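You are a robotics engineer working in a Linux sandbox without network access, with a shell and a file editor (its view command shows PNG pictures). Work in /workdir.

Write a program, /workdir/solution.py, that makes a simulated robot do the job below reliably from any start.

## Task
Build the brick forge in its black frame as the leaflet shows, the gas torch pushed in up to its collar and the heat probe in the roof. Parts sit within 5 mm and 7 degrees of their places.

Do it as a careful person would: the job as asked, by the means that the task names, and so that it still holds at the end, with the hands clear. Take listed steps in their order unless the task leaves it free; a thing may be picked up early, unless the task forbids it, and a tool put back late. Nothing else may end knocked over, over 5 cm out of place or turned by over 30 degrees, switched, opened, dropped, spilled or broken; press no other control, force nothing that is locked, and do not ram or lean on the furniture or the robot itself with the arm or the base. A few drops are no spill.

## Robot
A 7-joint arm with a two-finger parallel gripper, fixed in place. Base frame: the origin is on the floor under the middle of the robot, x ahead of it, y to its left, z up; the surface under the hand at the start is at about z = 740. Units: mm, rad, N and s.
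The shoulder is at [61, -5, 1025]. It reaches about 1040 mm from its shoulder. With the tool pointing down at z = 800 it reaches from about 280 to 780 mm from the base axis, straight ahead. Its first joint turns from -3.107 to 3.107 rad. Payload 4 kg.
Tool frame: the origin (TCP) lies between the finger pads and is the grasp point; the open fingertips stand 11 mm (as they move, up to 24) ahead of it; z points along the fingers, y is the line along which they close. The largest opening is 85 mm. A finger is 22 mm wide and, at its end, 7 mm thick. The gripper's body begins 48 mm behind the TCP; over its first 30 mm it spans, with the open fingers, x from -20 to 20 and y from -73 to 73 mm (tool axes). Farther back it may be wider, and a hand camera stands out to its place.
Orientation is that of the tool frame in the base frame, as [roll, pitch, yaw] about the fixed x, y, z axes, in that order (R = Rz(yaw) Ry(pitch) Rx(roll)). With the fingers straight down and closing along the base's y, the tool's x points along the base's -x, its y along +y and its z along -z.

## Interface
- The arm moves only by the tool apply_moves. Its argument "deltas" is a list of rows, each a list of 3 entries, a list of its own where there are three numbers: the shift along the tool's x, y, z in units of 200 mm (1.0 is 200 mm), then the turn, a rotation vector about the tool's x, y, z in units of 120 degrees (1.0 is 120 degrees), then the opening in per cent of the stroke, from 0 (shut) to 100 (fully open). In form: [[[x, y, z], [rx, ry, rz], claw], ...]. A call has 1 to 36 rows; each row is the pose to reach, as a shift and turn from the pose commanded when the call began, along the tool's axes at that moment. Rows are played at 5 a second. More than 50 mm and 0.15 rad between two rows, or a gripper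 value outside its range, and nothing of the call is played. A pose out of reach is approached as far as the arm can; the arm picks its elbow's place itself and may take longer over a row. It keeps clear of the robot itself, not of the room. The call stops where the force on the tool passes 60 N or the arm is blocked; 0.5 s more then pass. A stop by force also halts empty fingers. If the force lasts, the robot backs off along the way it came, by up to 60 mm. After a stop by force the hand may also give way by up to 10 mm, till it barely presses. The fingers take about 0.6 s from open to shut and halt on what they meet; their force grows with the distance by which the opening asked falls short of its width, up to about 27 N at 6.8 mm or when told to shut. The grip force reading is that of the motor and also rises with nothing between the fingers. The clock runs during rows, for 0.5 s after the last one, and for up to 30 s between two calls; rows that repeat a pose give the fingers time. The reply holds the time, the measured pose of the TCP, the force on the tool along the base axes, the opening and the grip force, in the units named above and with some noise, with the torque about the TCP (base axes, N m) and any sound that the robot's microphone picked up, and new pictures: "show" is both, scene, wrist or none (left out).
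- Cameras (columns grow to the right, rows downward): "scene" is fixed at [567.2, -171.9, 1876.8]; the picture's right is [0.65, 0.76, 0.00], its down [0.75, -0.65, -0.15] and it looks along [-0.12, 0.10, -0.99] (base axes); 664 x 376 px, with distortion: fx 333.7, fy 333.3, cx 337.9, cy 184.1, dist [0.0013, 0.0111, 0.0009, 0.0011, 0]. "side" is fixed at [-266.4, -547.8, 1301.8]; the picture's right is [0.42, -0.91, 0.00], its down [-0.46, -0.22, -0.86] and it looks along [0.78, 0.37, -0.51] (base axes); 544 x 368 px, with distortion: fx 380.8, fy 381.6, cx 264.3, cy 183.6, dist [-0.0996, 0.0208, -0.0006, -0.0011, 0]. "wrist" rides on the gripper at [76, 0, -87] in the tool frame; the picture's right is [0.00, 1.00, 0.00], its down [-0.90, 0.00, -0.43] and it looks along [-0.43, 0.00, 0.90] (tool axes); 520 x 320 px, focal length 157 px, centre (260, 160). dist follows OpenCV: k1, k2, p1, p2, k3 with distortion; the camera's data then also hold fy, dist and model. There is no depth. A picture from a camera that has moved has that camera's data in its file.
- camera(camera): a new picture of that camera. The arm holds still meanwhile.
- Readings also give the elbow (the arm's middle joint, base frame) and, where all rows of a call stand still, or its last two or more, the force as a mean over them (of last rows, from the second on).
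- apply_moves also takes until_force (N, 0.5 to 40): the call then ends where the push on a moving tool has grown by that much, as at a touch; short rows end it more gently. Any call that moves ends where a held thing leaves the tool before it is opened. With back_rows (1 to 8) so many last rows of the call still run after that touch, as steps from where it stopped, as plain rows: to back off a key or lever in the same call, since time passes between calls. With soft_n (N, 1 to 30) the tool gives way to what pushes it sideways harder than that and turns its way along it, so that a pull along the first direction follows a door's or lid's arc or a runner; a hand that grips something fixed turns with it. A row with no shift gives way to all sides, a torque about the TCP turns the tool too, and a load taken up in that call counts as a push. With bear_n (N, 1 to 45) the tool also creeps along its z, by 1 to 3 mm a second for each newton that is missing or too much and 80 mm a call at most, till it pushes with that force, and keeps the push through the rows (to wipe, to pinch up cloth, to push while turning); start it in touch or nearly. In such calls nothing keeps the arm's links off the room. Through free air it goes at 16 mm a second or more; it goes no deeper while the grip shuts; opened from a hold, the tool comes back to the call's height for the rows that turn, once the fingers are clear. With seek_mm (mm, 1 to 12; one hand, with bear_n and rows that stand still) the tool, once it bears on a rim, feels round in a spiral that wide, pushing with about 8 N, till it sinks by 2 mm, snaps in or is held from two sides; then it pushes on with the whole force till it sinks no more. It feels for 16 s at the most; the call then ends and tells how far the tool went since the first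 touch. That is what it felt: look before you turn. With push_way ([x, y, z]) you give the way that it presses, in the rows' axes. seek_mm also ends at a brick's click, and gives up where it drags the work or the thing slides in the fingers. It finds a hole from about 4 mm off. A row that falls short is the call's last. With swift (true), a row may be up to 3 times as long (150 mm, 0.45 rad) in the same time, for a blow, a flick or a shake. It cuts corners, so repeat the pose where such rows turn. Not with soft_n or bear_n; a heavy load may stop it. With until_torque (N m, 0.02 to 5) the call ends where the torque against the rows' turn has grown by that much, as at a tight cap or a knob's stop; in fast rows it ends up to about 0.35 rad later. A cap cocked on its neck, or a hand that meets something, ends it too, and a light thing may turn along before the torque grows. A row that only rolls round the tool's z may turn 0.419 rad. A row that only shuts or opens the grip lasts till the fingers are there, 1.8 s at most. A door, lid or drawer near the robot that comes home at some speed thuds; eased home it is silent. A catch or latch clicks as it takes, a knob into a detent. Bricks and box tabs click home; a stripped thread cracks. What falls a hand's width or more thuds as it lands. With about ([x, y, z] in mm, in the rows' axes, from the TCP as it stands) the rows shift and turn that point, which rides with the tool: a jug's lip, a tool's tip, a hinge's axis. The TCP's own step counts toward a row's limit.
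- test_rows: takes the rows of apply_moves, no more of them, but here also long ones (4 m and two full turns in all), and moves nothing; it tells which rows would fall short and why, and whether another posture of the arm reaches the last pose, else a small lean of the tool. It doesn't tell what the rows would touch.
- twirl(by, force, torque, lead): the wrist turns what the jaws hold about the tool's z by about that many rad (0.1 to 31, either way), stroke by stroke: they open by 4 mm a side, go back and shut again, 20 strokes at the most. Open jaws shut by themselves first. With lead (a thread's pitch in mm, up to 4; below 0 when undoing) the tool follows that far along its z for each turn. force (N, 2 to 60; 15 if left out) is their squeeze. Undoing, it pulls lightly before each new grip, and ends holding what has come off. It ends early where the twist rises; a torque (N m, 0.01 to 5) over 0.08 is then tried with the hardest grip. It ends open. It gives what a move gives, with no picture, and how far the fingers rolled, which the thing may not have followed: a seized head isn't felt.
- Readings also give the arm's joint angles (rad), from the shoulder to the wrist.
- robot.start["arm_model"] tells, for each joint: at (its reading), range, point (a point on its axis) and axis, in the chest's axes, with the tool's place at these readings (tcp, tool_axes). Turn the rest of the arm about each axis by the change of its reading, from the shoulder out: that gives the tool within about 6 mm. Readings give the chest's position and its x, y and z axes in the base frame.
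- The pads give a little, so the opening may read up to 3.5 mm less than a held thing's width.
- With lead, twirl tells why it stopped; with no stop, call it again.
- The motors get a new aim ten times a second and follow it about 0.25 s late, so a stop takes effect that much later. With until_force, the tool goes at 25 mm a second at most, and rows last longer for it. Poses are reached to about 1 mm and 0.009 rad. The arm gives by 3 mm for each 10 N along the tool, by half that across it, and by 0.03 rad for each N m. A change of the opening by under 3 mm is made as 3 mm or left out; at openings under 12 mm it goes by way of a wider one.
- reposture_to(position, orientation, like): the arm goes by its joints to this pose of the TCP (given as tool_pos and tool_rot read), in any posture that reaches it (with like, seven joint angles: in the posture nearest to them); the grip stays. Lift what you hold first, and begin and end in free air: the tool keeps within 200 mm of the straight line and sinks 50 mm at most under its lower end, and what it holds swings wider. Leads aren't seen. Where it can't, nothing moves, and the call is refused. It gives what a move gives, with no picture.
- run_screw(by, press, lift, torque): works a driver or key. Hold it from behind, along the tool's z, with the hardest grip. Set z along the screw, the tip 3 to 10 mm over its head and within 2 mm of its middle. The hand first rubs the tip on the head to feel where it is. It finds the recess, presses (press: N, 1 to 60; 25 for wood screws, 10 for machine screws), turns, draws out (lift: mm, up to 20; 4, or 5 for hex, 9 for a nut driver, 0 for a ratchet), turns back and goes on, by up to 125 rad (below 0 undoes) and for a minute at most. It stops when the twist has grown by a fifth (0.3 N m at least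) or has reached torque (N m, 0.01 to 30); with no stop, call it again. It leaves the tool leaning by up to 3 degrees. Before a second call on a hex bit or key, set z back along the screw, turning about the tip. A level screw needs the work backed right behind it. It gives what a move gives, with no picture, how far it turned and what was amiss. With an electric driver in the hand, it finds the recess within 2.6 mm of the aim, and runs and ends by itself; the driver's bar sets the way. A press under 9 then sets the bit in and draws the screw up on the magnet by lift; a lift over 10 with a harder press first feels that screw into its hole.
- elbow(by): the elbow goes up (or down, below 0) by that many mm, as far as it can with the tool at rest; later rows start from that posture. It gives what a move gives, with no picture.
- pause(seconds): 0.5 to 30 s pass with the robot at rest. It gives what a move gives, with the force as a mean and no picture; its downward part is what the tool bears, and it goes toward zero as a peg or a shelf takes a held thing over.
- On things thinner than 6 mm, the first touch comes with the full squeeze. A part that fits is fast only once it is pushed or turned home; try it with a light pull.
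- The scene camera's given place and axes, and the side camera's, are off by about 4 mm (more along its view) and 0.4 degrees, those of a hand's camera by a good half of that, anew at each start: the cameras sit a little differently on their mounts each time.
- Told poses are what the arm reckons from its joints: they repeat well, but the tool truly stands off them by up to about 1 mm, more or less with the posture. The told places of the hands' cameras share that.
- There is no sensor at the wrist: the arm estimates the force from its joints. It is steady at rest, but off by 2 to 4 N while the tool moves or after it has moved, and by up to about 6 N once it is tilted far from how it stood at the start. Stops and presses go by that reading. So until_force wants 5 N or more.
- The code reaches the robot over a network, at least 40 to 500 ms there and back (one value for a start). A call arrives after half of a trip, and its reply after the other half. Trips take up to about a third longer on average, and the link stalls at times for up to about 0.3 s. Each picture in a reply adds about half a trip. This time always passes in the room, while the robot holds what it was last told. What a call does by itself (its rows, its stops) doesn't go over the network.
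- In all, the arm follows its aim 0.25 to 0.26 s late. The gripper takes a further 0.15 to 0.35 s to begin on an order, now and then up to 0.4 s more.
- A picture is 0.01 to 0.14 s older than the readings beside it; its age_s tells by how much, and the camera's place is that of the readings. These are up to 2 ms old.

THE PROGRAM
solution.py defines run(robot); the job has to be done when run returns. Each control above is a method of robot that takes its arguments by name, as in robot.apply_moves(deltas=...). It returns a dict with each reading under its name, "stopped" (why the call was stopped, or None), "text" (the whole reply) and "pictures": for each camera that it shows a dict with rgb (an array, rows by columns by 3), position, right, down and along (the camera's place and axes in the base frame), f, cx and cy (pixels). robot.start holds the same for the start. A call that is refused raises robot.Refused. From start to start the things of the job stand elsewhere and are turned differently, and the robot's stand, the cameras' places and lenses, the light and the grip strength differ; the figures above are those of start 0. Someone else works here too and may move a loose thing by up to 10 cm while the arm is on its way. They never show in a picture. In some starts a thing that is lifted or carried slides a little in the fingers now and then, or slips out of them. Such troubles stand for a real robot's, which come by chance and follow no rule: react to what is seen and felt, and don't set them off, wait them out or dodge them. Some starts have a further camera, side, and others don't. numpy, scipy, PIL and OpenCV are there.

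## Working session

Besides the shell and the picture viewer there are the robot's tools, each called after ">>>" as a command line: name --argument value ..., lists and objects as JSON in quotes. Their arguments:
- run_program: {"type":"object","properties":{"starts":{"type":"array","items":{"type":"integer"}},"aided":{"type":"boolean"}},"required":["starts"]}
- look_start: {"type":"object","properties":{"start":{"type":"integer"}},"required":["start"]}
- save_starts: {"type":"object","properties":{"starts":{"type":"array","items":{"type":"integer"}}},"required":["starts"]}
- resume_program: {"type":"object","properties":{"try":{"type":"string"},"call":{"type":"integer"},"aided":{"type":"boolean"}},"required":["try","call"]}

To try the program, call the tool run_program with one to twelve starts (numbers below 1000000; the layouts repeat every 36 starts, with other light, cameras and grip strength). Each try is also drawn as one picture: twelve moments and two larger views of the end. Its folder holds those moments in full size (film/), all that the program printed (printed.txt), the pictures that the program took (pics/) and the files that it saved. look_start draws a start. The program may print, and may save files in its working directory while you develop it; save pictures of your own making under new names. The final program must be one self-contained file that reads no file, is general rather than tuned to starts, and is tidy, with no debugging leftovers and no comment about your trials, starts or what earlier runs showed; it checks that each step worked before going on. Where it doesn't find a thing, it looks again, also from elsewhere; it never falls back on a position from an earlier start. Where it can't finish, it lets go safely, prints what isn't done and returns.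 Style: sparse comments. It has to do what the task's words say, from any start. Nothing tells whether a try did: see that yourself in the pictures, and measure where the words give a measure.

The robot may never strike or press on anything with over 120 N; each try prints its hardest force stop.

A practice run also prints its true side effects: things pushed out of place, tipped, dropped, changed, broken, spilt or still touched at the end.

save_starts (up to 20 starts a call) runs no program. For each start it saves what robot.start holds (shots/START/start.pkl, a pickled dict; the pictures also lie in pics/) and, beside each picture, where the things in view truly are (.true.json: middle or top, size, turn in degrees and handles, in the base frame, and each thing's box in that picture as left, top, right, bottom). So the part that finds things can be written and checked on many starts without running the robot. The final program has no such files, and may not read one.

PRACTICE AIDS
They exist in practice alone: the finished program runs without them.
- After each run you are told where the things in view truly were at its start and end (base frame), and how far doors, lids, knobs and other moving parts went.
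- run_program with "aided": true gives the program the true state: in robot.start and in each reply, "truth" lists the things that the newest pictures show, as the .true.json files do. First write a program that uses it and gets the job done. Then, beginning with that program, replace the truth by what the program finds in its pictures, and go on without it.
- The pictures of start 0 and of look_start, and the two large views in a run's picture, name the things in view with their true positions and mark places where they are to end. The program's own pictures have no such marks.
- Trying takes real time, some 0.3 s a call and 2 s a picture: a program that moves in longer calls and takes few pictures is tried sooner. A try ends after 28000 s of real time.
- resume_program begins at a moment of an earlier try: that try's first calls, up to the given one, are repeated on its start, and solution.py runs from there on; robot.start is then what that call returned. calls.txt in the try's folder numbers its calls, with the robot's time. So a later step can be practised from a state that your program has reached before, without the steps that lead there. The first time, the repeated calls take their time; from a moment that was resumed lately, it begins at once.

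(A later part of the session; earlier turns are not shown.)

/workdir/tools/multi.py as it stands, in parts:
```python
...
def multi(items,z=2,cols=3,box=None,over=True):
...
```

```bash
cd /workdir; cat src/e_detect.py; cat tools/dev.py; cat tools/lg.py tools/multi.py tools/h2.py; cat tools/show.sh tools/brief.sh; cat build.sh; ls tools runs
```

```text
# ---------------------------------------------------------------- finding things

CELL = 3.0
CUBE = np.array(list(itertools.product((-1, 0, 1), repeat=3)))


def grid(T, half):
    x, y = np.meshgrid(*(np.arange(-int(h / CELL), int(h / CELL) + 1) * CELL for h in half), indexing="ij")
    return apply(T, np.dstack([x, y, 0 * x]))


def face_points(half):
    """Points spread over the faces of a box, their normals, and the share of its surface that each stands for."""
    rows = []
    for k, sign in itertools.product(range(3), (-1, 1)):
        counts = [1 if j == k else 3 + int(h / 30) for j, h in enumerate(half)]
        for p in itertools.product(*((2 * np.arange(n) + 1.0) / n - 1 for n in counts)):
            normal = np.eye(3)[k] * sign
            rows.append([*(p + normal) * half, *normal, 1 / half[k] / np.prod(counts)])
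    rows = np.array(rows)
    return rows[:, :3], rows[:, 3:6], rows[:, 6] / rows[:, 6].sum()


def find_table(views):
    """The table top's pose, x away from the robot, and its half sizes."""
    P = grid(flat(300, 0, 0), (900, 1200))[::2, ::2]
    votes = sum(ok * (v - 0.3) for v, ok in (view.sample(view.like("table"), P) for view in views))
    mask = cv2.morphologyEx(np.uint8(votes > 0.2), cv2.MORPH_OPEN, np.ones((3, 3)))
    count, labels, stats, _ = cv2.connectedComponentsWithStats(mask)
    if count < 2:
        raise Trouble("no table in sight")
    area = stats[1:, cv2.CC_STAT_AREA]
    top = P[np.isin(labels, 1 + np.nonzero(area > 0.1 * area.max())[0])]
    centre, size, angle = cv2.minAreaRect(np.float32(top[:, :2]))
    yaw = np.radians(angle) + (size[0] > size[1]) * np.pi / 2
    return flat(*centre, yaw + np.pi * (np.dot(heading(yaw)[:2], centre) < 0)), np.sort(size) / 2


class Finder:
    """Finds things on a patch of the table in several views, leaving out what known things explain."""

    def __init__(self, views, T, half, known):
        self.views, self.T, self.P = views, T, grid(T, half)
        self.known, self.masks, self.pixels = [], [v.open for v in views], {}
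        self.taken = np.pad(np.zeros(np.array(self.P.shape[:2]) - 8, bool), 4, constant_values=True)
        for thing in known:
            self.add(thing)

    def add(self, thing):
        self.known.append(thing)
        for k, view in enumerate(self.views):
            rest = view.uncovered(thing.boxes.grown(1.5), self.masks[k])
            if thing.shape.colour:
                unlike = cv2.dilate(view.like(thing.shape.colour), np.ones((2, 2))) < 0.15
                rest |= self.masks[k] & unlike
            self.masks[k] = rest
        near = np.linalg.norm(self.P[..., :2] - thing.at[:2], axis=2) < 260
        self.taken[near] |= thing.boxes.distance(self.P[near] + 3 * EZ) == 0
        return thing

    def layer(self, k, image, z):
        if (k, z) not in self.pixels:
            uv, within = self.views[k].project(self.P + z * EZ)
            self.pixels[k, z] = np.float32(np.where(within[..., None], uv, -9))
        uv = self.pixels[k, z]
        return cv2.remap(image, uv, None, cv2.INTER_LINEAR), cv2.remap(self.masks[k], uv, None, cv2.INTER_NEAREST) > 0

    def columns(self, colour, top, levels=(), lit=True):
        """From 0 to 1, where the views agree on the colour at the top height and at all lower levels."""
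        total = weight = 0
        for k, view in enumerate(self.views):
            value, counts = self.layer(k, view.like(colour, lit), top)
            for z in levels:
                lower, ok = self.layer(k, np.maximum(view.like(colour), 0.6 - view.like("table")), z)
                value = np.where(ok, np.minimum(value, lower), value)
            w = counts * (1.6 - value)
            total, weight = total + w * value, weight + w
        return np.float32(total / (weight + 0.1))

    def match(self, image, boxes, turns=(0, np.pi), count=1, rim=0.8):
        """The best places for the boxes' footprint on the image, as (score, pose)."""
        reach = np.linalg.norm(boxes.corners()[..., :2], axis=2).max() + 9
        K = grid(np.eye(4), (reach, reach))
        d = boxes.grown(-1.5).distance(K + 2 * EZ).reshape(K.shape[:2])
        inside, ring = np.clip(1 - d / 3, 0, 1), (d > 3) & (d < 10)
        kernel = np.float32(inside / inside.sum() - rim * ring / ring.sum())
        best, angle = np.full(image.shape, -1, np.float32), np.zeros(image.shape)
        for yaw in np.arange(*turns, min(0.13, 5.5 / reach)):
            M = cv2.getRotationMatrix2D((len(K) // 2,) * 2, np.degrees(yaw), 1)
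            score = cv2.filter2D(image, -1, cv2.warpAffine(kernel, M, kernel.shape), borderType=cv2.BORDER_CONSTANT)
            angle[score > best] = yaw
            best = np.maximum(best, score)
        found = []
        for _ in range(count):
            i = np.unravel_index(best.argmax(), best.shape)
            found.append((best[i], pose(self.P[i], self.T[:3, :3] @ rot(EZ * angle[i]))))
            best[np.linalg.norm(self.P - self.P[i], axis=2) < 0.6 * reach] = -1
        return found

    def settle(self, thing, tie=STANDING, reaches=(3, 2, 1.5)):
        fit([thing], [tie], self.views, self.known, reaches)
        return support(thing, self.views, self.known)

    def fixture(self, shape, footprint, top, levels=(), turns=(0, np.pi), colour=None):
        image = self.columns(colour or shape.colour, top, levels, lit=False) * ~self.taken
        score, T = self.match(image, footprint, turns)[0]
        if score < 0.15:
            return None
        thing = Thing(shape, T)
        self.settle(thing, spread((4, 4, 0.02), (1e-4, 1e-4, 0.05)))
        return self.add(thing)

    def candidates(self, shape, rest, count):
        height = 2 * rest[2, 3]
        image = self.columns(shape.colour, height - 1, (2, height / 2)) * ~self.taken
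        found = [(score, Thing(shape, T @ rest)) for score, T in self.match(image, shape.boxes.at(rest), count=count)]
        found = [(score, self.settle(thing), thing) for score, thing in found if score > 0.3]
        return [(score + 0.5 * edges, edges, thing) for score, edges, thing in found]

    def missing(self, shape):
        return PARTS[shape] - sum(t.shape is shape for t in self.known)

    def bricks(self, shape, attitudes=3, sure=0.0):
        """The missing bricks that rest on the table, upright or, with more attitudes, on any face."""
        options, found = [], []
        for rest in shape.rests[:attitudes]:
            if sum(score > 1.0 for score, _, _ in options) < self.missing(shape):
                options += self.candidates(shape, rest, self.missing(shape) + 1)
        for score, edges, thing in sorted(options, key=lambda o: -o[0]):
            if score > 0.78 and edges > sure and self.missing(shape) and self.room_for(thing):
                found.append(self.add(thing))
        return found

    def anywhere(self, shape):
        if not shape.is_round:
            return self.tumbled(shape) or self.bricks(shape)
        return self.turned_part(shape)

    def evidence(self, colour):
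        """For each view and pixel: how well a side fits there, how well a top does, and how far known things are."""
        solid, images = Boxes.join(t.boxes for t in self.known), []
        for view, mask in zip(self.views, self.masks):
            like, lit = view.like(colour), view.like(colour, True)
            side, top = np.where(mask, [1.6 * like - 1, 0.7 * lit + 1.1 * like - 1], [like - 1, 0.5 * lit + 0.6 * like - 1])
            images.append(np.dstack([side, top, view.depths(solid)]))
        return images

    def weigh(self, images, P):
        """For each view the evidence for a side and a top at the points, and the way to the camera."""
        for view, image in zip(self.views, images):
            values, ok = view.sample(image, P)
            ray = view.T[:3, 3] - P
            far = np.linalg.norm(ray, axis=-1)
            ok &= far < values[..., 2] + 1
            yield values[..., 0] * ok, values[..., 1] * ok, ray / far[..., None]

    def tumbled(self, shape):
        """A brick in any attitude: random steps fit its faces to its colour, from where the views agree on that."""
        images, rng, half = self.evidence(shape.colour), np.random.default_rng(0), shape.boxes.h[0]
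        lattice = self.P[::3, ::3, None] + np.arange(5, 190, 3 * CELL)[:, None] * EZ
        agreed = ndimage.gaussian_filter(sum(np.maximum(side, top) for side, top, _ in self.weigh(images, lattice)), 1.2)
        centres = []
        for _ in range(3):
            peak = lattice.reshape(-1, 3)[agreed.argmax()]
            agreed[np.linalg.norm(lattice - peak, axis=-1) < 60] = -np.inf
            centres += [peak] * 16
        Q, N, area = face_points(half)
        c, R = np.array(centres), Rotation.from_quat(rng.normal(size=(len(centres), 4))).as_matrix()
        for size in np.geomspace(1, 0.05, 40):
            d = rng.normal(size=(16, len(c), 6)) * size * (np.arange(16) > 0)[:, None, None]
            turns = Rotation.from_rotvec((d[..., 3:] * 0.006 * (half + 25)).reshape(-1, 3)).as_matrix()
            c, R = c + 13 * d[..., :3], R @ turns.reshape(16, -1, 3, 3)
            P, normals = c[..., None, :] + Q @ R.swapaxes(2, 3), N @ R.swapaxes(2, 3)
            up = np.clip((normals[..., 2] - 0.5) / 0.3, 0, 1)
            scores = sum((side + up * (top - side)) * np.maximum((normals * ray).sum(-1), 0)
                         for side, top, ray in self.weigh(images, P))
            scores = (scores - np.maximum(TABLE - P[..., 2], 0)) @ area
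            chains = np.argsort(-scores.max(0))[:int(10 + 50 * size)]
            c, R = (x[scores.argmax(0)[chains], chains] for x in (c, R))
        return self.best_of([Thing(shape, pose(*start)) for start in zip(c, R)])

    def best_of(self, things):
        """Fits each of the guesses to the edges, and gives the best if it is good enough."""
        tries = [(self.settle(t, FREE, (4, 3, 2, 1.5, 1.5)) + 0.3 * agreement(t, self.views, self.known), t) for t in things]
        score, thing = max((t for t in tries if self.room_for(t[1])), key=lambda t: t[0], default=(0, None))
        return [self.add(thing)] if score > 0.92 else []

    def room_for(self, thing):
        return thing.boxes.gap(Boxes.join(t.boxes for t in self.known)) > -5

    def marks(self, shape, centres, ways):
        """How well the colours along a turned shape match the views, for each of its centres and ways."""
        total = 0
        for colour, xs, side, weight in shape.marks:
            P = centres[:, None] + ways[:, None] * np.array(xs)[:, None]
            if side:
                beside = side * unit(np.cross(EZ, ways))[:, None]
                P = np.concatenate([P + beside, P - beside], 1)
            seen = [v.sample(v.like(colour), P, mask) for v, mask in zip(self.views, self.masks)]
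            value, count = sum((v * ok).sum(1) for v, ok in seen), sum(ok.sum(1) for _, ok in seen)
            total = total + weight * (value + 0.2 * len(xs)) / (count + 0.5 * len(xs))
        return total

    def turned_part(self, shape):
        """The torch or the probe, in any attitude: first its bright end, then the way it points."""
        colour, xs = shape.marks[0][:2]
        disc = Boxes([0, 0, 0], [11, 11, 9])
        inner = cv2.erode(np.ones(self.taken.shape, np.uint8), np.ones((21, 21)), borderValue=0)
        ends = [(score, T[:3, 3] + z * EZ) for z in (13, 20, 28, 36, 45, 56, 70, 85, 108, 140, 162)
                for score, T in self.match(self.columns(colour, z, lit=False) * inner, disc, (0, 0.1), 4, 1.6)]
        ways = np.array([heading(a) * np.cos(b) + EZ * np.sin(b) for a in np.arange(0, 6.28, 0.07)
                         for b in (*np.arange(-0.6, 0.61, 0.1), -1.0, -1.5)])
        x, r = shape.profile.T
        tries = []
        for _, p in sorted(ends, key=lambda e: -e[0])[:16]:
            centres = p - ways * np.mean(xs)
            above = (centres[:, 2:] + ways[:, 2:] * x - np.sqrt(1 - ways[:, 2:] ** 2) * r).min(1) > TABLE - 7
            if above.any():
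                scores = self.marks(shape, centres[above], ways[above])
                way = ways[above][scores.argmax()]
                T = facing(p - way * np.mean(xs), np.cross(way, np.cross(EZ, way)), way)
                tries.append((scores.max(), Thing(shape, T)))
        tries = [(score, self.settle(thing, spread(5.0, 0.1)), thing)
                 for score, thing in sorted(tries, key=lambda t: -t[0])[:3] if score > 0.45]
        tries = [(score + edges, thing) for score, edges, thing in tries if edges > 0.45]
        score, thing = max(tries, key=lambda t: t[0], default=(0, None))
        return [self.add(thing)] if score > 1.15 else []

    def cradle(self, torch):
        """The torch's stand; a torch that lies level and high beside the frame hides it."""
        if torch and abs(torch.at[2] - TABLE - CRADLED) < 7 and abs(torch.T[2, 0]) < 0.1:
            thing = Thing(CRADLE, flat(*apply(torch.T, 2 * EX)[:2], azimuth(torch.T[:3, 0]) + np.pi / 2))
            if self.room_for(thing):
                return self.add(thing)
        return self.fixture(CRADLE, CRADLE.boxes, 8)

    def leftovers(self):
        """Whatever else lies on the table, as rough boxes."""
        total = weight = 0
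        for k, view in enumerate(self.views):
            for z in (2, 13):
                value, ok = self.layer(k, view.like("table"), z)
                total, weight = total + value * ok, weight + ok
        mask = np.uint8((total < 0.12 * weight) & (weight >= 3) & ~self.taken)
        count, labels = cv2.connectedComponents(cv2.morphologyEx(mask, cv2.MORPH_OPEN, np.ones((8, 8))))
        found = []
        for k in range(1, count):
            centre, size, angle = cv2.minAreaRect(np.float32(self.P[labels == k][:, :2]))
            white = self.columns("steel", 13, lit=False)[labels == k].mean() > 0.4
            height = 70 if white else 36
            shape = Shape("clutter", Boxes([0, 0, height / 2], [size[0] / 2 + 2, size[1] / 2 + 2, height / 2]))
            found.append(Thing(shape, flat(*centre, np.radians(angle))))
        return found


def hole_signs(thing, axis, radius, views, scene):
    """How unlike their surroundings the middles of the two faces across the axis look, times a weight; that weight."""
    others = Boxes.join(t.boxes for t in scene if t is not thing)
    circle = np.roll([(0, np.cos(a), np.sin(a)) for a in np.arange(12) * np.pi / 6], axis, 1)
    total = np.zeros(2)
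    for view in views:
        eye = apply(inv(thing.T), view.T[:3, 3])
        face = np.eye(3)[axis] * np.sign(eye) * thing.shape.boxes.h[0]
        weight = unit(eye - face)[axis] * np.sign(eye[axis]) - 0.1
        P = apply(thing.T, face + np.concatenate([circle * r for r in (0.3 * radius, 0.6 * radius, radius + 9)]))
        tone, ok = view.sample(view.tone, P)
        if weight > 0 and ok.all() and not others.hide(view.T[:3, 3], P).any():
            total += weight * np.array([np.abs(tone[:24] - np.median(tone[24:], 0))[:, :2].sum(1).mean(), 1])
    return total


def note_holes(thing, views, scene):
    """Gathers the signs of a wall's hole, and rolls the square roof brick so that its z axis follows its hole."""
    if thing.shape is WALL:
        thing.hole = thing.hole + hole_signs(thing, 1, 13.5, views, scene)
    elif thing.shape is CROWN:
        x, z = (hole_signs(thing, axis, 6, views, scene) for axis in (0, 2))
        if (x[0] - 0.1 * x[1]) - (z[0] - 0.1 * z[1]) > 0.02:
            thing.T = thing.T @ pose(R=rot(EY * np.pi / 2))


def stays(thing, views, scene):
    """Whether the views show the thing where it was."""
    twin, others = Thing(thing.shape, thing.T), [t for t in scene if t is not thing]
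    fit([twin], [spread(1.0, 0.01)], views, others, (2, 1.5))
    return support(twin, views, others) + 0.3 * agreement(twin, views, others) > 0.88


def agreement(thing, views, scene):
    """The share of the thing's inside in sight that has its colours."""
    if not thing.shape.is_round:
        marks = [(thing.shape.colour, CUBE * (thing.shape.boxes.h[0] - 4))]
    else:
        marks = [(colour, np.outer(xs, EX)) for colour, xs, side, _ in thing.shape.marks if not side]
    others = Boxes.join(t.boxes for t in scene if t is not thing)
    good = total = 0
    for view, (colour, P) in itertools.product(views, marks):
        P = apply(thing.T, P)
        value, ok = view.sample(np.maximum(view.like(colour), 0.6 - view.like("table")), P)
        ok &= ~others.hide(view.T[:3, 3], P)
        good, total = good + value[ok].sum(), total + ok.sum()
    return good / (total + 0.5)


def strange_spots(view, about, world):
    """Where the view shows, near the point, something on the table that no known thing explains."""
    P = grid(flat(*about[:2], 0), (135, 135))
    mask = view.uncovered(Boxes.join(t.boxes for t in world.things).grown(6), view.open)
    value, ok = view.sample(view.like("table"), P, mask)
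    ok &= (np.abs(apply(inv(world.table), P)[..., :2]) < world.half - 20).all(2)
    odd = cv2.morphologyEx(np.uint8(ok & (value < 0.1)), cv2.MORPH_OPEN, np.ones((4, 4)))
    count, labels, stats, _ = cv2.connectedComponentsWithStats(odd)
    return [P[labels == k].mean(0) for k in range(1, count) if stats[k, cv2.CC_STAT_AREA] > 50]


# ---- dev logging
import pickle, time, traceback
ELBOW=False; _LOG=[]; _LINES=[]; _t0=time.time(); _job=[None]; _truth=[None]
def _say(*a):
    _LINES.append(' '.join(str(x) for x in a))
    open('dev.txt','w').write('\n'.join(_LINES)+'\n')
def _r(v,n=1): return str(np.round(np.asarray(v,float),n).tolist()).replace(' ','')
def _wrap(cls,name,after=None,before=None):
    f=getattr(cls,name)
    def g(self,*a,**k):
        c=before(self,*a,**k) if before else None
        r=f(self,*a,**k)
        if after: after(self,r,c,*a,**k)
        return r
    setattr(cls,name,g)
def _look(self):
    r=self.robot.camera(camera='wrist'); p=r['pictures']['wrist']; _truth[0]=r.get('truth')
    v=View(p,self.camera,self.T,self.opening); v.index=len(_LOG)
    _LOG.append(dict(p,tool=self.T,opening=self.opening,truth=r.get('truth'),notes=[]))
    return v
Arm.look=_look
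def _note(view,tag):
    j=_job[0]; w=j.world
    _LOG[view.index]['notes'].append(dict(tag=tag,mount=j.arm.camera.mount.copy(),table=j.arm.camera.table.copy(),things=[(t.name,t.T.copy(),t.shape.boxes.h[0]) for t in w.things],held=j.held and w.things.index(j.held),G=j.G,width=j.width,board=(w.table,w.half)))
def _vs(thing):
    tr=_truth[0]
    if isinstance(tr,dict): tr=tr.get('things')
    if not tr: return ''
    c=[t for t in tr if thing.name in t['name']]
    if not c: return ''
    t=min(c,key=lambda t:np.linalg.norm(thing.at-t['centre']))
    return 'vs truth '+_r(thing.at-t['centre'])+f" tilt {t.get('tilt')}"
def _play(self,r,c,poses,jaws=None,**o):
    s=self.state; D=inv(poses[-1])@self.T
    q=self.kin.joints(self.T); dq=0 if q is None else np.abs(q-s['joint angles']).max()
    lat=0 if q is None else (s['elbow']-self.kin.shoulder)@heading(q[0]+np.pi/2)
    if ELBOW and len(poses)>3: _say(f"   t{s['time_s']:.0f} rows {len(poses)} lat {lat:.0f} dq {dq:.2f} off {_r(self.T[:3,3]-poses[-1][:3,3])}")
    if s['stopped'] or not r or abs(np.array(s['ft_force'])).max()>6: _say(f"   t{s['time_s']:.0f} play {len(poses)} jaws {self.jaws:.0f}/{s['opening']:.1f} {list(o.values()) or ''} off {_r(self.T[:3,3]-poses[-1][:3,3])} {_r(1000*rotvec(D[:3,:3]),0)} F {_r(s['ft_force'],0)}",(s['stopped'] or '')[:60],[l for l in s['text'].split('\n') if 'sound' in l.lower() or 'heard' in l.lower()] or '')
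_wrap(Arm,'play',_play)
def _held(self,r,c,view,*a):
    D=inv(c)@self.G; _note(view,'held'); t=self.held
    _say(f'  #{view.index} held {t.name} shift {_r(D[:3,3])} turn {_r(1000*rotvec(D[:3,:3]),0)} support {support(t,[view],self.world.things):.2f}',_vs(t),'in frame',_r(apply(inv(self.world.frame.T),t.at)))
_wrap(Job,'see_held',_held,lambda self,view,*a:(_note(view,'pre-held'),self.G.copy())[1])
_wrap(Job,'see_forge',lambda self,r,c,view:(_note(view,'forge'),_say(f'  #{view.index} forge {_r((inv(c)@self.world.frame.T)[:3,3],2)} {1000*rotvec((inv(c)@self.world.frame.T)[:3,:3])[2]:.1f}')),lambda self,view:self.world.frame.T.copy())
_wrap(Job,'confirm',lambda self,r,c,t,view:(_note(view,'confirm'),_say(f'  #{view.index} confirm {t.name} {_r(t.at)} moved {_r(t.at-c[:3,3])} support {support(t,[view],self.world.things):.2f} colour {agreement(t,[view],self.world.things):.2f}',_vs(t))),lambda self,t,view:(_note(view,'pre-confirm'),t.T.copy())[1])
def _stays(thing,views,scene,f=stays):
    r=f(thing,views,scene)
    if not r: _say('  NOT STAYING',thing.name,_r(thing.at,0),f'{support(thing,views,scene):.2f} {agreement(thing,views,scene):.2f}')
    return r
stays=_stays
_wrap(Finder,'anywhere',lambda self,r,c,shape:_say('  ANYWHERE',shape.name,*[(_r(t.at,0),_r(t.T[2,:3],2),round(support(t,self.views,self.known),2),_vs(t)) for t in r]))
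_wrap(Job,'check_placed',lambda self,r,c,views:([_note(v,'placed') for v in views],_say('PLACED',*[f'{support(t,views,self.world.things):.2f}' for t in self.world.placed.values()])))
def _stock(self,r,c,views):
    for v in views: _note(v,'stock')
    _say('STOCK',r,len(self.world.loose),[t.name[:5] for t in self.world.fixed],'holes',*[_r([t.hole[0]/max(t.hole[1],.01),t.hole[1]],2) for t in self.world.loose if t.shape is WALL],'crown',*[_r([hole_signs(t,a,6,views,self.world.things) for a in (0,2)],2) for t in self.world.loose if t.shape is CROWN])
_wrap(Job,'take_stock',_stock)
_wrap(Job,'measure_frame',lambda self,r,c,views:([_note(v,'frame') for v in r],_say('FRAME',_r(self.world.frame.at),_r(np.degrees(azimuth(self.world.frame.T[:3,0])),2),'moved',_r(self.world.frame.at-c),'mount',_r(self.arm.camera.mount*[1,1,1,1000,1000,1000]))),lambda self,views:self.world.frame.at.copy())
_wrap(Job,'carry_out',None,lambda self,m:_say(f"MOVE {m[0].name} -> {m[2].name if m[2] else 'aside'} cost {m[1].cost:.1f} width {m[1].width} open {m[1].opening} G {_r(m[1].G[:3,3],0)} z {_r(m[1].T[:3,2],2)} real {time.time()-_t0:.0f}"))
def _err(self,r,c,world,thing):
    if np.abs(r).max()>40: return
    if _job[0].held is None: _note(type('V',(),dict(index=len(_LOG)-1)),'accept')
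    _say(f'  #{len(_LOG)-1} ERROR {self.name} mean {_r(r.mean(0))} max {_r(np.abs(r).max(0))}',_vs(thing))
_wrap(Step,'error',_err)
_init=Trouble.__init__
def _tr(self,*a): _say('TROUBLE',*a); Exception.__init__(self,*a)
Trouble.__init__=_tr
def _setup(self,r,c,robot):
    _job[0]=self; f=robot.elbow
    def elbow(by):
        a=self.arm.T; r=f(by=by); self.arm.state=r; q=self.kin.joints(self.arm.T)
        if ELBOW: _say(f"   t{r['time_s']:.0f} ELBOW by {by:.0f} lat {(r['elbow']-self.kin.shoulder)@heading(q[0]+np.pi/2):.0f} moved {_r(self.arm.T[:3,3]-a[:3,3])}",r['stopped'] or '',r['text'][:100].replace('\n',' '))
        return r
    robot.elbow=elbow
_wrap(Job,'__init__',_setup)
_run=run
def run(robot):
    try: _run(robot)
    except Exception: _say(traceback.format_exc()); raise
    finally:
        _say(f'END real {time.time()-_t0:.0f}')
        pickle.dump(_LOG,open('log.pkl','wb'))
        w=_job[0].world
        if w is not None: pickle.dump(w.frame.T,open('frame.pkl','wb'))
from sv import *
ALL={s.name:s for s in (FRAME,HOLDER,CRADLE,LEAFLET,HEARTH,WALL,BACK,ROOF,CROWN,DOOR,TORCH,PROBE)}
def rundir(r): return sorted(glob.glob(f'/workdir/runs/{r}*'))[-1] if not str(r).startswith('/') else r
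def load(r): return pickle.load(open(rundir(r)+'/log.pkl','rb'))
def state(L,i,tag=-1):
    p=L[i]; notes=p['notes']
    k=i
    while not notes and k>0: k-=1; notes=L[k]['notes']
    n=notes[tag] if isinstance(tag,int) else [x for x in notes if x['tag']==tag][-1]
    cam=Camera(); cam.mount[:]=n['mount']; cam.table=n['table']
    v=View(p,cam,p['tool'],p['opening'])
    things=[Thing(ALL.get(a) or Shape('clutter',Boxes([0,0,h[2]],h)),T.copy()) for a,T,h in n['things']]
    return v,things,n
def sheet(r,idx,z=1.5,cols=2,out='/tmp/s.png',over=True,box=None):
    L=load(r); ims=[]
    for i in idx:
        tag=-1
        if isinstance(i,tuple): i,tag=i
        v,things,n=state(L,i,tag)
        im=overlay(v,[t for t in things if t.name!='clutter'] if over else [],z); im=np.uint8(255*(im/255)**0.8)
        if box: im=im[int(box[1]*z):int(box[3]*z),int(box[0]*z):int(box[2]*z)].copy()
        cv2.putText(im,f'{i} {n["tag"]}',(4,16),0,0.55,(0,255,0),1); ims.append(im)
    while len(ims)%cols: ims.append(0*ims[0])
    save(out,np.vstack([np.hstack(ims[k:k+cols]) for k in range(0,len(ims),cols)]))
if __name__=='__main__':
    sheet(sys.argv[1],eval(sys.argv[2]),*map(eval,sys.argv[3:]))
def world_of(L,i,tag=-1):
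    v,things,n=state(L,i,tag)
    st=pickle.load(open(sorted(glob.glob('/workdir/shots/*/start.pkl'))[0],'rb'))
    w=World(Kinematics(st),*n['board']); w.frame=things[0]
    for t in things[1:]:
        s=next((s for s in STEPS if s.shape is t.shape and s not in w.placed and s.seated(w,t,1.5)),None)
        if s and things.index(t)!=n['held']: w.placed[s]=t
        else: (w.loose if t.shape in PARTS else w.fixed).append(t)
    return w,v,(things[n['held']] if n['held'] else None),n
from lg import *
def multi(items,z=2,cols=3,box=None,over=True):
    ims=[]
    for r,i,*tag in items:
        L=load(r); v,things,n=state(L,i,tag[0] if tag else -1)
        im=overlay(v,[t for t in things if t.name!='clutter'] if over else [],z); im=np.uint8(255*(im/255)**0.8)
        if box: im=im[int(box[1]*z):int(box[3]*z),int(box[0]*z):int(box[2]*z)].copy()
        cv2.putText(im,f'{r} {i} {n["tag"]}',(4,16),0,0.5,(0,255,0),1); ims.append(im)
    while len(ims)%cols: ims.append(0*ims[0])
    save('/tmp/s.png',np.vstack([np.hstack(ims[k:k+cols]) for k in range(0,len(ims),cols)]))
from lg import *
import collections
res=collections.defaultdict(list)
for r in sys.argv[1:]:
    L=load(r); G=None; last=None
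    for i,p in enumerate(L):
        tags=[n['tag'] for n in p['notes']]
        if 'pre-held' not in tags: G=None; continue
        w,v,t,n=world_of(L,i,'pre-held')
        if t not in w.things: w.loose.append(t)
        j=Job.__new__(Job); j.world=w; j.held=t; j.width=n['width']; j.G=n['G'] if G is None else G
        old=[x for x in p['notes'] if x['tag']=='held'][0]; To=v.tool@inv(old['G'])
        inplace=any(s.shape is t.shape and np.linalg.norm(s.goals(w)[0][:3,3]-To[:3,3])<9 for s in STEPS)
        ok=Job.see_held(j,v,*((0.25,0.005) if inplace else ())); G=j.G
        tr=[x for x in p['truth'] if t.name in x['name']]
        if not tr: continue
        tr=min(tr,key=lambda x:np.linalg.norm(t.at-x['centre'])); e=t.at-tr['centre']; eo=To[:3,3]-tr['centre']
        res[t.name].append((*np.abs(e),*np.abs(eo)))
        if np.abs(e).max()>2.2 or not ok: print(r,i,t.name,ok,inplace,'new',e.round(1),'old',eo.round(1),f'{support(t,[v],w.things):.2f}')
for k,x in res.items(): print(k,len(x),np.mean(x,0).round(2))
#!/bin/sh
d=$(ls -d /workdir/runs/$1* | tail -1)
cut -c1-190 $d/dev.txt | sed 's/support/s/; s/vs truth/tr/; s/ in frame / f/; s/\.0\([],]\)/\1/g'
#!/bin/sh
./show.sh $1 | grep -v " forge \| ERROR \| held .*shift\| confirm \|^STOCK True" | sed 's/stopped in row \([0-9]*\): the force on the tool changed.*/TOUCH\1/; s/stopped in row \([0-9]*\): the held thing left the tool; the commande/LEFT\1/; s/ cost / c/; s/ width / w/; s/ open / o/; s/ real / @/; s/ brick//g' | cut -c1-140
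#!/bin/sh
cd /workdir
if [ "$1" = final ]; then cat src/[a-y]_*.py > solution.py; else cat src/[a-y]_*.py tools/dev.py > solution.py; fi
python3 -c "import solution"
runs:
003_start5
004_start5
005_start29
006_start29
006_start7
007_start7
008_start0
008_start1
008_start2
009_start10
009_start12
009_start13
009_start14
009_start19
009_start22
009_start24
009_start29
009_start3
009_start31
009_start34
009_start4
010_start4
011_start0
012_start0
013_start5
014_start4
014_start5
015_start0
015_start4
015_start5
015_start6
016_start0
016_start1
016_start12
016_start13
016_start3
016_start4
016_start5
016_start6

tools:
brief.sh
cls.py
col.py
col2.py
col3.py
common.py
cr.py
det1.py
det2.py
det3.py
dev.py
e1.py
e2.py
e3.py
e4.py
e5.py
ed.py
explib.py
h1.py
h2.py
hv.py
leaf.py
lg.py
lib.py
model.py
model2.py
multi.py
p1.py
pl1.py
pl2.py
pl3.py
show.sh
sv.py
sv2.py
t1.py
t2.py
tc.py
tomo.py
tri.py
z1.py
```

```bash
cd /workdir/tools; ./show.sh 016_start5 | awk '/MOVE heat probe/{p=1} p' | head -90
```

```text
MOVE heat probe -> aside cost 0.0 width 28 open 54 G [-37,-0,15] z [-0.01,0.01,-1] real 416
  #51 confirm heat probe [579.6,-193.4,750.4] moved [0.2,-0.1,-0.8] s 0.90 colour 0.93 tr [-0.4,0.6,0.4] tilt 82
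   t413 play 8 jaws 0/0.0  off [-0,1.3,-0.7] [-1,-1,-7] F [-3,-0,0] stopped in row 8: the held thing left the tool; the commande 
TROUBLE the heat probe has slipped out of the fingers
  ANYWHERE heat probe ('[563,-185,751]', '[-0.12,-0,0.99]', np.float64(0.94), 'tr [0.4,0.3,1.2] tilt 82')
STOCK True 3 ['leafl', 'probe', 'torch', 'clutt', 'clutt', 'clutt'] holes crown
MOVE heat probe -> aside cost 0.0 width 28 open 54 G [-37,-0,15] z [0,-0,-1] real 466
  #60 confirm heat probe [563.4,-184.8,750.4] moved [-0,-0.1,-0.8] s 0.90 colour 0.94 tr [0.4,0.2,0.4] tilt 82
  #61 held heat probe shift [0.4,0.3,-3.2] turn [-1,34,-3] s 0.91 tr [-1.3,1.7,-2.1] tilt 83 f[86.7,-295,108.9]
  #62 held heat probe shift [0.2,-0.6,0.1] turn [1,2,4] s 0.91 tr [1.6,-0,-2.2] tilt 80 f[-100.7,-485.5,110.8]
MOVE heat probe -> heat probe cost 1.0 width 28 open 54 G [-47,-0,16] z [0.49,-0.04,-0.87] real 504
  #63 confirm heat probe [373.4,-375.6,750.4] moved [-1.6,-0.6,0] s 0.91 colour 0.93 tr [1.4,-0.6,0.4] tilt 83
  #64 held heat probe shift [0.2,0.4,-0] turn [-3,-6,3] s 0.92 tr [1.4,-0,0.9] tilt 82 f[-102.8,-486.5,112]
  #65 held heat probe shift [0.3,-0.2,0.2] turn [1,2,-1] s 0.75 tr [-0.6,0.6,-0.1] tilt 0 f[-1.1,-1,203.9]
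  #65 forge [0.11,-0.03,0.01] 0.5
   t533 play 5 jaws 0/27.3 [9] off [-0.7,-1,5.2] [-0,-2,2] F [-1,2,1] stopped in row 5: the force on the tool changed by as much a 
  #66 held heat probe shift [0.3,-0.1,0.2] turn [0,-0,-0] s 0.45 tr [-0.6,-0.1,3.4] tilt 0 f[-1.3,-1.7,132.4]
  #66 ERROR heat probe mean [-0.5,-1.2,4.4] max [0.6,1.3,4.4] tr [-0.6,-0.1,3.4] tilt 0
  #67 held heat probe shift [-2.6,-0.2,-3.3] turn [1,-9,-1] s 0.83 tr [0.4,0.3,-0.6] tilt 0 f[-0.3,-0.3,199.4]
  #67 forge [0.01,-0.05,0.02] 0.0
   t545 play 5 jaws 0/27.3 [9] off [0.3,0.6,3.7] [-0,-3,1] F [0,1,1] stopped in row 5: the force on the tool changed by as much a 
  #68 held heat probe shift [-1.5,-0.1,-6.1] turn [1,75,-1] s 0.80 tr [0.4,-8.7,-1.5] tilt 1 f[-0.3,-9.3,127.4]
  #68 ERROR heat probe mean [0.5,-8.7,-0.6] max [0.6,12.2,0.7] tr [0.4,-8.7,-1.5] tilt 1
  #69 held heat probe shift [-0,-0.2,0] turn [-0,4,1] s 0.78 tr [-0.1,-8.6,-1.3] tilt 0 f[-0.8,-9.1,200.7]
  #69 forge [0.02,-0.05,0.01] 0.0
   t554 play 5 jaws 0/27.3 [9] off [0.5,-0.1,63.9] [0,7,-3] F [-1,4,1] stopped in row 2: the force on the tool changed by as much a 
  #70 held heat probe shift [0.1,0,0.1] turn [-1,0,1] s 0.83 tr [0.2,-8.8,-1.3] tilt 5 f[-0.4,0.7,190.6]
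  #71 held heat probe shift [0,0.1,0] turn [-1,-3,1] s 0.81 tr [0.1,-9,-1.8] tilt 4 f[-1.6,0.5,204.2]
  #71 forge [-0.06,-0.26,0.03] -0.2
   t560 play 5 jaws 0/27.3 [9] off [-0.6,0.5,63.9] [-1,1,-2] F [-1,2,0] stopped in row 2: the force on the tool changed by as much a 
  #72 held heat probe shift [0,-0.2,-0] turn [0,-1,-0] s 0.90 tr [0.5,-8.7,-1.3] tilt 4 f[-2.2,0.1,190.7]
  #73 held heat probe shift [0.1,0,0] turn [-1,-4,1] s 0.80 tr [0.7,-8.6,-2] tilt 4 f[-1.9,-0.8,203.9]
  #73 forge [0.07,-0.09,0.02] -0.1
   t566 play 5 jaws 0/27.3 [9] off [-0.2,-0.3,63.7] [2,-6,-4] F [0,-0,-0] stopped in row 2: the force on the tool changed by as much a 
  #74 held heat probe shift [0.2,-0.1,0.2] turn [1,1,-0] s 0.83 tr [0.7,-9.1,-1.9] tilt 4 f[-0,-1.2,191]
  #75 held heat probe shift [-0.1,0.2,0] turn [-1,3,1] s 0.81 tr [0.5,-8.5,-1.5] tilt 4 f[0.8,-0.7,204.4]
  #75 forge [-0.22,-0.12,0.02] 0.2
   t572 play 5 jaws 0/27.3 [9] off [-0.5,-0.4,64.1] [-4,4,3] F [-1,3,0] stopped in row 2: the force on the tool changed by as much a 
  #76 held heat probe shift [-0.1,-0.2,-0] turn [0,-0,0] s 0.83 tr [0.7,-9.6,-1.2] tilt 5 f[-0.8,-2.6,190.7]
  #77 held heat probe shift [-0.2,0,0] turn [-0,6,0] s 0.79 tr [-0,-9,-1.3] tilt 5 f[-0.5,-2,203.6]
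  #77 forge [0.14,-0.13,0.01] -0.1
   t578 play 5 jaws 0/27.3 [9] off [0.5,0.6,64] [2,-4,-4] F [1,2,0] stopped in row 2: the force on the tool changed by as much a 
  #78 held heat probe shift [0,-0.1,0.1] turn [1,0,-1] s 0.80 tr [0.3,-9.2,-1] tilt 6 f[-0.3,1.9,190.9]
  #79 held heat probe shift [0.9,0.3,2.2] turn [-4,-138,1] s 0.93 tr [1,-0.1,-1.3] tilt 88 f[-80.2,236.1,119.6]
MOVE heat probe -> heat probe cost 1.0 width 28 open 54 G [-47,-0,16] z [0.49,0.01,-0.87] real 617
  #80 confirm heat probe [393.8,345.8,750.4] moved [0.8,0.8,0] s 0.88 colour 0.67 tr [0.8,-0.2,0.4] tilt 83
  #81 held heat probe shift [0,0.1,-0.1] turn [0,-7,-1] s 0.92 tr [0.6,-0.1,0.9] tilt 83 f[-81.6,236.2,111.8]
  #82 held heat probe shift [0.3,-0.3,0.2] turn [2,11,-2] s 0.83 tr [-0.1,0.2,-0.7] tilt 1 f[0.3,-0.7,204.2]
  #82 forge [0.12,0.14,0] -0.4
  #83 held heat probe shift [-0,-0,-0] turn [0,-0,-0] s 0.61 tr [-0.3,0.4,-1] tilt 1 f[-0,-0.6,127.9]
  #83 ERROR heat probe mean [0.8,-0.1,-0.1] max [1,0.2,0.1] tr [-0.3,0.4,-1] tilt 1
  #84 ERROR heat probe mean [1,-0.1,0.2] max [1.1,0.1,0.2] tr [0,0.5,0.3] tilt 0
MOVE door brick -> aside cost 0.4 width 32.0 open 58 G [0,0,36] z [0,0,-1] real 661
  #85 confirm door brick [595.1,168.4,781] moved [-0.3,-0.4,0] s 0.88 colour 0.88 tr [0.1,0.4,-0] tilt 0
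  #86 held door brick shift [-0.5,0.3,-0.4] turn [-1,6,1] s 0.92 tr [0.7,0.2,-0.4] tilt 0 f[119,58,140.5]
  #87 held door brick shift [-0.2,-0.3,-0.3] turn [-1,1,-0] s 0.92 tr [0.8,-0.1,-0.6] tilt 1 f[-99.6,253,141.3]
MOVE door brick -> left door cost 1.0 width 40.0 open 66 G [-7,0,43] z [-0.01,0.12,-0.99] real 696
  #88 confirm door brick [376.1,364.5,781] moved [1.1,1.5,-0] s 0.95 colour 0.98 tr [0.1,0.5,-0] tilt 0
  #89 held door brick shift [-0.2,0.2,-0.2] turn [2,1,-0] s 0.81 tr [0.2,-0.2,-0.3] tilt 1 f[-98.2,254.9,140.6]
  #90 held door brick shift [1.2,0.1,-2.6] turn [2,-19,-2] s 0.84 tr [0.6,0.3,-0.8] tilt 1 f[-103.1,41.4,82.1]
  #90 forge [-0.05,0.52,-0.03] -0.4
  #91 held door brick shift [-0,-0.2,0.1] turn [1,-0,-0] s 0.84 tr [0.3,-0.2,-0.4] tilt 0 f[-96.4,41.3,54.5]
  #91 ERROR left door mean [0.6,0.8,-0.5] max [0.8,1,0.6] tr [0.3,-0.2,-0.4] tilt 0
  #92 ERROR left door mean [0.6,0.5,0] max [0.7,0.7,0.1] tr [0.2,-0.5,0.1] tilt 0
MOVE door brick -> right door cost 1.0 width 40.0 open 66 G [-7,0,43] z [-0.11,0.05,-0.99] real 743
  #93 confirm door brick [290.4,-179.4,781] moved [-0.3,0.6,0] s 0.87 colour 0.98 tr [0.4,0.6,0] tilt 0
   t739 play 8 jaws 0/27.3  off [-1.2,0.6,-38.8] [4,8,2] F [-2,0,-2] stopped in row 6: the held thing left the tool; the commande 
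TROUBLE the door brick has slipped out of the fingers
STOCK True 1 ['leafl', 'probe', 'torch', 'clutt', 'clutt'] holes crown
MOVE door brick -> aside cost 1.3 width 32.0 open 58 G [0,13,-7] z [0.25,0.67,-0.7] real 799
  #102 confirm door brick [311,-126.8,760] moved [-0.1,0.3,-0] s 0.93 colour 0.98 tr [1,0.2,-0] tilt 90
  #103 held door brick shift [-0.3,0.2,-1.1] turn [1,-6,4] s 0.79 tr [0.3,0.5,-0.5] tilt 90 f[-164.6,-236.9,119.5]
  #104 held door brick shift [-0.3,-0.7,-0.1] turn [-9,-23,-12] s 0.82 tr [-1.7,-0.2,-1.2] tilt 179 f[-118.9,-485.6,140.8]
MOVE door brick -> right door cost 1.0 width 40.0 open 66 G [-7,-0,-43] z [0.01,0.12,-0.99] real 849
  #105 confirm door brick [360.8,-375.7,781] moved [3.8,-0.7,-0] s 0.86 colour 0.98 tr [0.8,0.3,-0] tilt 180
  #106 held door brick shift [-0.2,-0.3,-1.6] turn [-0,5,-0] s 0.90 tr [0.3,0.3,-2] tilt 179 f[-114.8,-486.2,139]
  #107 held door brick shift [-0.2,0.4,-3.6] turn [-3,38,2] s 0.77 tr [-1.8,0.2,-2.2] tilt 180 f[-105.5,-40.3,80.7]
  #107 forge [-0.08,0.23,-0.01] -1.7
  #108 held door brick shift [0,0,0] turn [0,0,-0] s 0.33 tr [-1.4,0.4,-1.5] tilt 179 f[-99,-40.5,53.4]
  #108 ERROR right door mean [-2,0,-1.6] max [2.5,0.1,1.8] tr [-1.4,0.4,-1.5] tilt 179
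  #109 ERROR right door mean [1.2,0,-0] max [1.5,0.2,0] tr [0.8,0.4,0] tilt 180
PLACED 0.00 0.57 0.51 0.43 0.81 0.73 0.87 0.73 0.77 0.89 0.86
END real 909
```

```bash
cd /workdir/tools; ./show.sh 016_start6 | awk '/MOVE door/{p=1} p' | head -50; cat ed.py; cat sv.py
```

```text
MOVE door brick -> left door cost 1.0 width 40.0 open 66 G [-7,0,43] z [-0.12,-0,-0.99] real 461
  #69 confirm door brick [267.4,356.8,781] moved [0,-0.2,-0] s 0.92 colour 0.97 tr [-0.6,-0.2,0] tilt 0
  #70 held door brick shift [0.1,-0.1,0.2] turn [-0,-2,-0] s 0.91 tr [-0.4,0,0.5] tilt 0 f[-133.6,152.3,141.2]
  #71 held door brick shift [-0.1,0.5,-0] turn [0,2,1] s 0.83 tr [0.4,0.7,0.1] tilt 0 f[-103.6,41.2,85.8]
  #71 forge [0.05,-0.35,0.03] -0.0
  #72 held door brick shift [23.8,-0.1,11.9] turn [0,-121,-1] s 0.68 tr [-14.9,-14.6,7.1] tilt 0 f[-116.7,40.1,61.8]
  #72 ERROR left door mean [-19.7,-0.4,6.8] max [24.8,0.5,9.1] tr [-14.9,-14.6,7.1] tilt 0
  #73 held door brick shift [-18.9,0.4,0.4] turn [-2,-23,-1] s 0.74 tr [-1.4,-0.1,9.6] tilt 0 f[-105.5,40.8,95.4]
  #73 forge [-0.13,-0.14,0.1] -0.3
  #74 held door brick shift [-3,-0.6,-12.5] turn [10,110,-3] s 0.82 tr [1.6,1,-2.7] tilt 8 f[-96.9,251.8,128.9]
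MOVE door brick -> left door cost 1.0 width 40.0 open 66 G [-7,0,43] z [-0.11,-0.05,-0.99] real 529
  #75 confirm door brick [220.8,450.6,781] moved [-0.6,-0.8,-0] s 0.95 colour 0.98 tr [-0.2,-0.4,-0] tilt 0
  #76 held door brick shift [-0,-0.4,0.1] turn [1,2,-1] s 0.92 tr [-0.2,-0.2,0.5] tilt 0 f[-99.8,251.5,141.1]
  #77 held door brick shift [-0.2,0.8,-0.1] turn [-1,3,2] s 0.80 tr [0.6,-0.1,0.4] tilt 0 f[-104,41,86]
  #77 forge [0.16,0.1,0.04] 0.3
  #78 held door brick shift [26,-0,10] turn [-2,-99,1] s 0.68 tr [-16.3,-16.1,5.1] tilt 0 f[-119.6,40.8,59.7]
  #78 ERROR left door mean [-22.6,0.3,4.7] max [26.6,0.5,6.4] tr [-16.3,-16.1,5.1] tilt 0
  #79 held door brick shift [-20.6,0.4,-8.8] turn [0,-148,-3] s 0.73 tr [3.1,4.7,-0.3] tilt 0 f[-98.9,41.1,85.3]
  #79 forge [0,0.05,0.07] -0.1
  #80 held door brick shift [-5.9,-0.8,3] turn [3,246,-5] s 0.91 tr [-0.3,0.2,0.8] tilt 14 f[-94.7,251,143.3]
MOVE door brick -> left door cost 1.0 width 40.0 open 66 G [-7,0,43] z [-0.11,-0.05,-0.99] real 590
  #81 confirm door brick [220.5,451.2,781] moved [-0.9,-0.2,-0] s 0.93 colour 0.97 tr [-0.5,0.2,-0] tilt 0
  #82 held door brick shift [0.3,-0.6,0.2] turn [1,-1,-1] s 0.91 tr [-0.7,-0,-0.1] tilt 0 f[-100.1,253.2,141.4]
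  #83 held door brick shift [0.4,0.7,-0.3] turn [-3,-20,5] s 0.79 tr [1.2,0.4,0.1] tilt 0 f[-103.3,40.7,85.7]
  #83 forge [0.01,-0.06,0.05] -0.5
  #84 held door brick shift [22.2,-0.1,11.9] turn [1,-150,-0] s 0.70 tr [-12.7,-11.5,7.5] tilt 1 f[-114.5,40.7,62]
  #84 ERROR left door mean [-17.5,0.2,7] max [23.9,0.3,9.9] tr [-12.7,-11.5,7.5] tilt 1
  #85 held door brick shift [-23.2,0.4,-9.3] turn [0,179,-2] s 0.90 tr [-1,-0.2,-1.9] tilt 1 f[-105.3,40.4,84.5]
  #85 forge [0.09,-0.17,0.06] 0.0
  #86 held door brick shift [25.7,0,10.1] turn [0,-111,-0] s 0.71 tr [-17,-15.9,3.5] tilt 0 f[-120.1,40.1,59.9]
  #86 ERROR left door mean [-23.1,-0.4,4.9] max [27.4,0.6,6.8] tr [-17,-15.9,3.5] tilt 0
  #87 held door brick shift [0.1,-0,0] turn [-1,-2,0] s 0.68 tr [-16.7,-16.6,3] tilt 1 f[-125.9,39.4,90.4]
  #87 forge [0.03,0,-0.03] -0.3
  #88 held door brick shift [-26.6,-0.5,-5.8] turn [2,93,3] s 0.81 tr [-0.1,0.9,0.1] tilt 6 f[-120.5,260.6,135.6]
MOVE door brick -> left door cost 1.0 width 40.0 open 66 G [-7,0,43] z [-0.11,-0.05,-0.99] real 658
  #89 confirm door brick [221.2,451.4,781] moved [-0.2,-0,0] s 0.95 colour 0.98 tr [0.2,0.4,0] tilt 0
  #90 held door brick shift [0.1,-0.2,0.2] turn [1,3,-0] s 0.89 tr [0.1,-0.2,0] tilt 0 f[-99.9,252.7,140.5]
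  #91 held door brick shift [0.4,0.7,0.3] turn [-1,-6,1] s 0.90 tr [-0.4,-0.2,0.2] tilt 0 f[-104.3,40.9,85.7]
  #91 forge [-0.14,0,0.08] -1.1
  #92 held door brick shift [17.5,-0.1,6.1] turn [0,327,-1] s 0.71 tr [-22.1,-21.2,10.3] tilt 0 f[-127.3,39.8,64.6]
  #93 held door brick shift [-14.2,0.2,-11.9] turn [1,-299,-1] s 0.90 tr [-1.9,-0.3,-0.2] tilt 0 f[-105.3,40.3,85.1]
  #93 forge [-0.02,0.07,0.05] -0.3
  #94 held door brick shift [23.5,-0.1,12.6] turn [-1,-88,1] s 0.68 tr [-17.2,-16.2,6.6] tilt 1 f[-120.4,39.8,61.9]
  #94 ERROR left door mean [-23.4,-0.7,6.9] max [26.6,1,8.3] tr [-17.2,-16.2,6.6] tilt 1
  #95 held door brick shift [-0,-0.2,-0] turn [1,1,1] s 0.67 tr [-16.8,-16.3,6.6] tilt 1 f[-125.8,39.5,92.9]
  #95 forge [0.05,-0.12,0.03] 0.2
  #96 held door brick shift [-23.9,-0.8,-3.6] turn [4,25,6] s 0.81 tr [-1,0.2,6.7] tilt 4 f[-121.8,260.7,139]
   t611 play 1 jaws 0/40.0 [6] off [0.1,-0,8.7] [4,0,-3] F [1,1,-2] stopped in row 1: the force on the tool changed by as much a 
MOVE door brick -> left door cost 1.0 width 40.0 open 66 G [-7,0,43] z [-0.11,-0.05,-0.99] real 730
  #97 confirm door brick [223.6,451.4,781] moved [2.2,-0,-0] s 0.95 colour 0.98 tr [-0.4,-0.6,-0] tilt 0
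import re,os
os.chdir('/workdir')
def sub(path, old, new, count=1):
    s=open(path).read()
    assert old in s, (path, old[:70])
    open(path,'w').write(s.replace(old,new,count))
def method(path,name,new):
    s=open(path).read()
    m=re.search(r'    def %s\(self.*?(?=\n    def |\n    @|\n    # ---|\n\n\S|\Z)'%name,s,re.S)
    assert m,name
    open(path,'w').write(s[:m.start()]+new.strip('\n')+'\n'+s[m.end():])
def function(path,name,new):
    s=open(path).read()
    m=re.search(r'^def %s\(.*?(?=\n\n\S|\Z)'%name,s,re.S|re.M)
    assert m,name
    open(path,'w').write(s[:m.start()]+new.strip('\n')+'\n'+s[m.end():])
A,B,C,D,E,F,G,H=('src/'+x for x in ('a_geom.py','b_models.py','c_vision.py','d_kin.py','e_detect.py','f_arm.py','g_plan.py','h_job.py'))
from lib import *
import sys
def survey(s):
    f=sorted(glob.glob(f'/workdir/runs/*_start{s}/survey.pkl'))[-1]
    return pickle.load(open(f,'rb'))
SH={'hearth slab':HEARTH,'plain wall brick':WALL,'drilled wall brick':WALL,'back brick':BACK,'roof brick':ROOF,'door brick':DOOR,'drilled roof brick':CROWN}
def true_things(tr):
    out=[]
    for t in tr:
        if t['name'] in SH:
            c=t['centre']; th=Thing(SH[t['name']],pose(c,rot(EZ*np.radians(t['yaw']+90)))); th.tname=t['name']; out.append(th)
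    return out
def views(s):
    cam=Camera(); V=[View(p,cam,p['tool'],min(85,p['opening'])) for p in survey(s)]
    a,r=np.meshgrid(np.linspace(-2,2,140),np.linspace(350,800,40))
    cam.learn_table(V,np.stack([r*np.cos(a),r*np.sin(a),740+0*r],-1))
    return V
HAVE=sorted({int(f.split('start')[1].split('/')[0]) for f in glob.glob('/workdir/runs/*/survey.pkl')})
def overlay(v,things,z=1.5,col=(255,0,0)):
    im=cv2.resize(np.uint8(v.rgb),None,fx=z,fy=z,interpolation=cv2.INTER_CUBIC)
    for t in things:
        P=v.seen(t,Boxes.join(o.boxes for o in things if o is not t).grown(-.3))[0]
        if len(P):
            uv=np.int32((v.project(P)[0]+.5)*z); im[uv[:,1],uv[:,0]]=col
            if z>=2: im[uv[:,1]-1,uv[:,0]]=col; im[uv[:,1],uv[:,0]-1]=col
    return im
def close_views():
    E=pickle.load(open('/workdir/runs/005_start29/e2.pkl','rb')); cam=Camera(); cam.mount[:]=(-0.5,-1.7,1.3,0.0035,0.005,0); cam.table=views(29)[0].camera.table
    return [View(p,cam,pose(p['tool_pos'],Rotation.from_euler('xyz',p['tool_rot']).as_matrix()),85) for p in E]
def crop(v,things,c,z=4,w=65,h=55):
    uv=v.project(np.array([c]))[0][0]; im=overlay(v,things,z)
    im=np.uint8(255*(im/255)**0.75); im=np.pad(im,((h*z,h*z),(w*z,w*z),(0,0))); u,vv=np.int32(np.clip(uv,0,[519,319])*z)
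    return im[vv:vv+2*h*z,u:u+2*w*z]
```

```bash
cd /workdir/tools; python3 -c "
from multi import *
multi([('016_start5',i,'held') for i in (65,66,67,68,69,70,82,83)],z=3,cols=4,box=(190,90,330,320))
"
```

```text
(no output)
```

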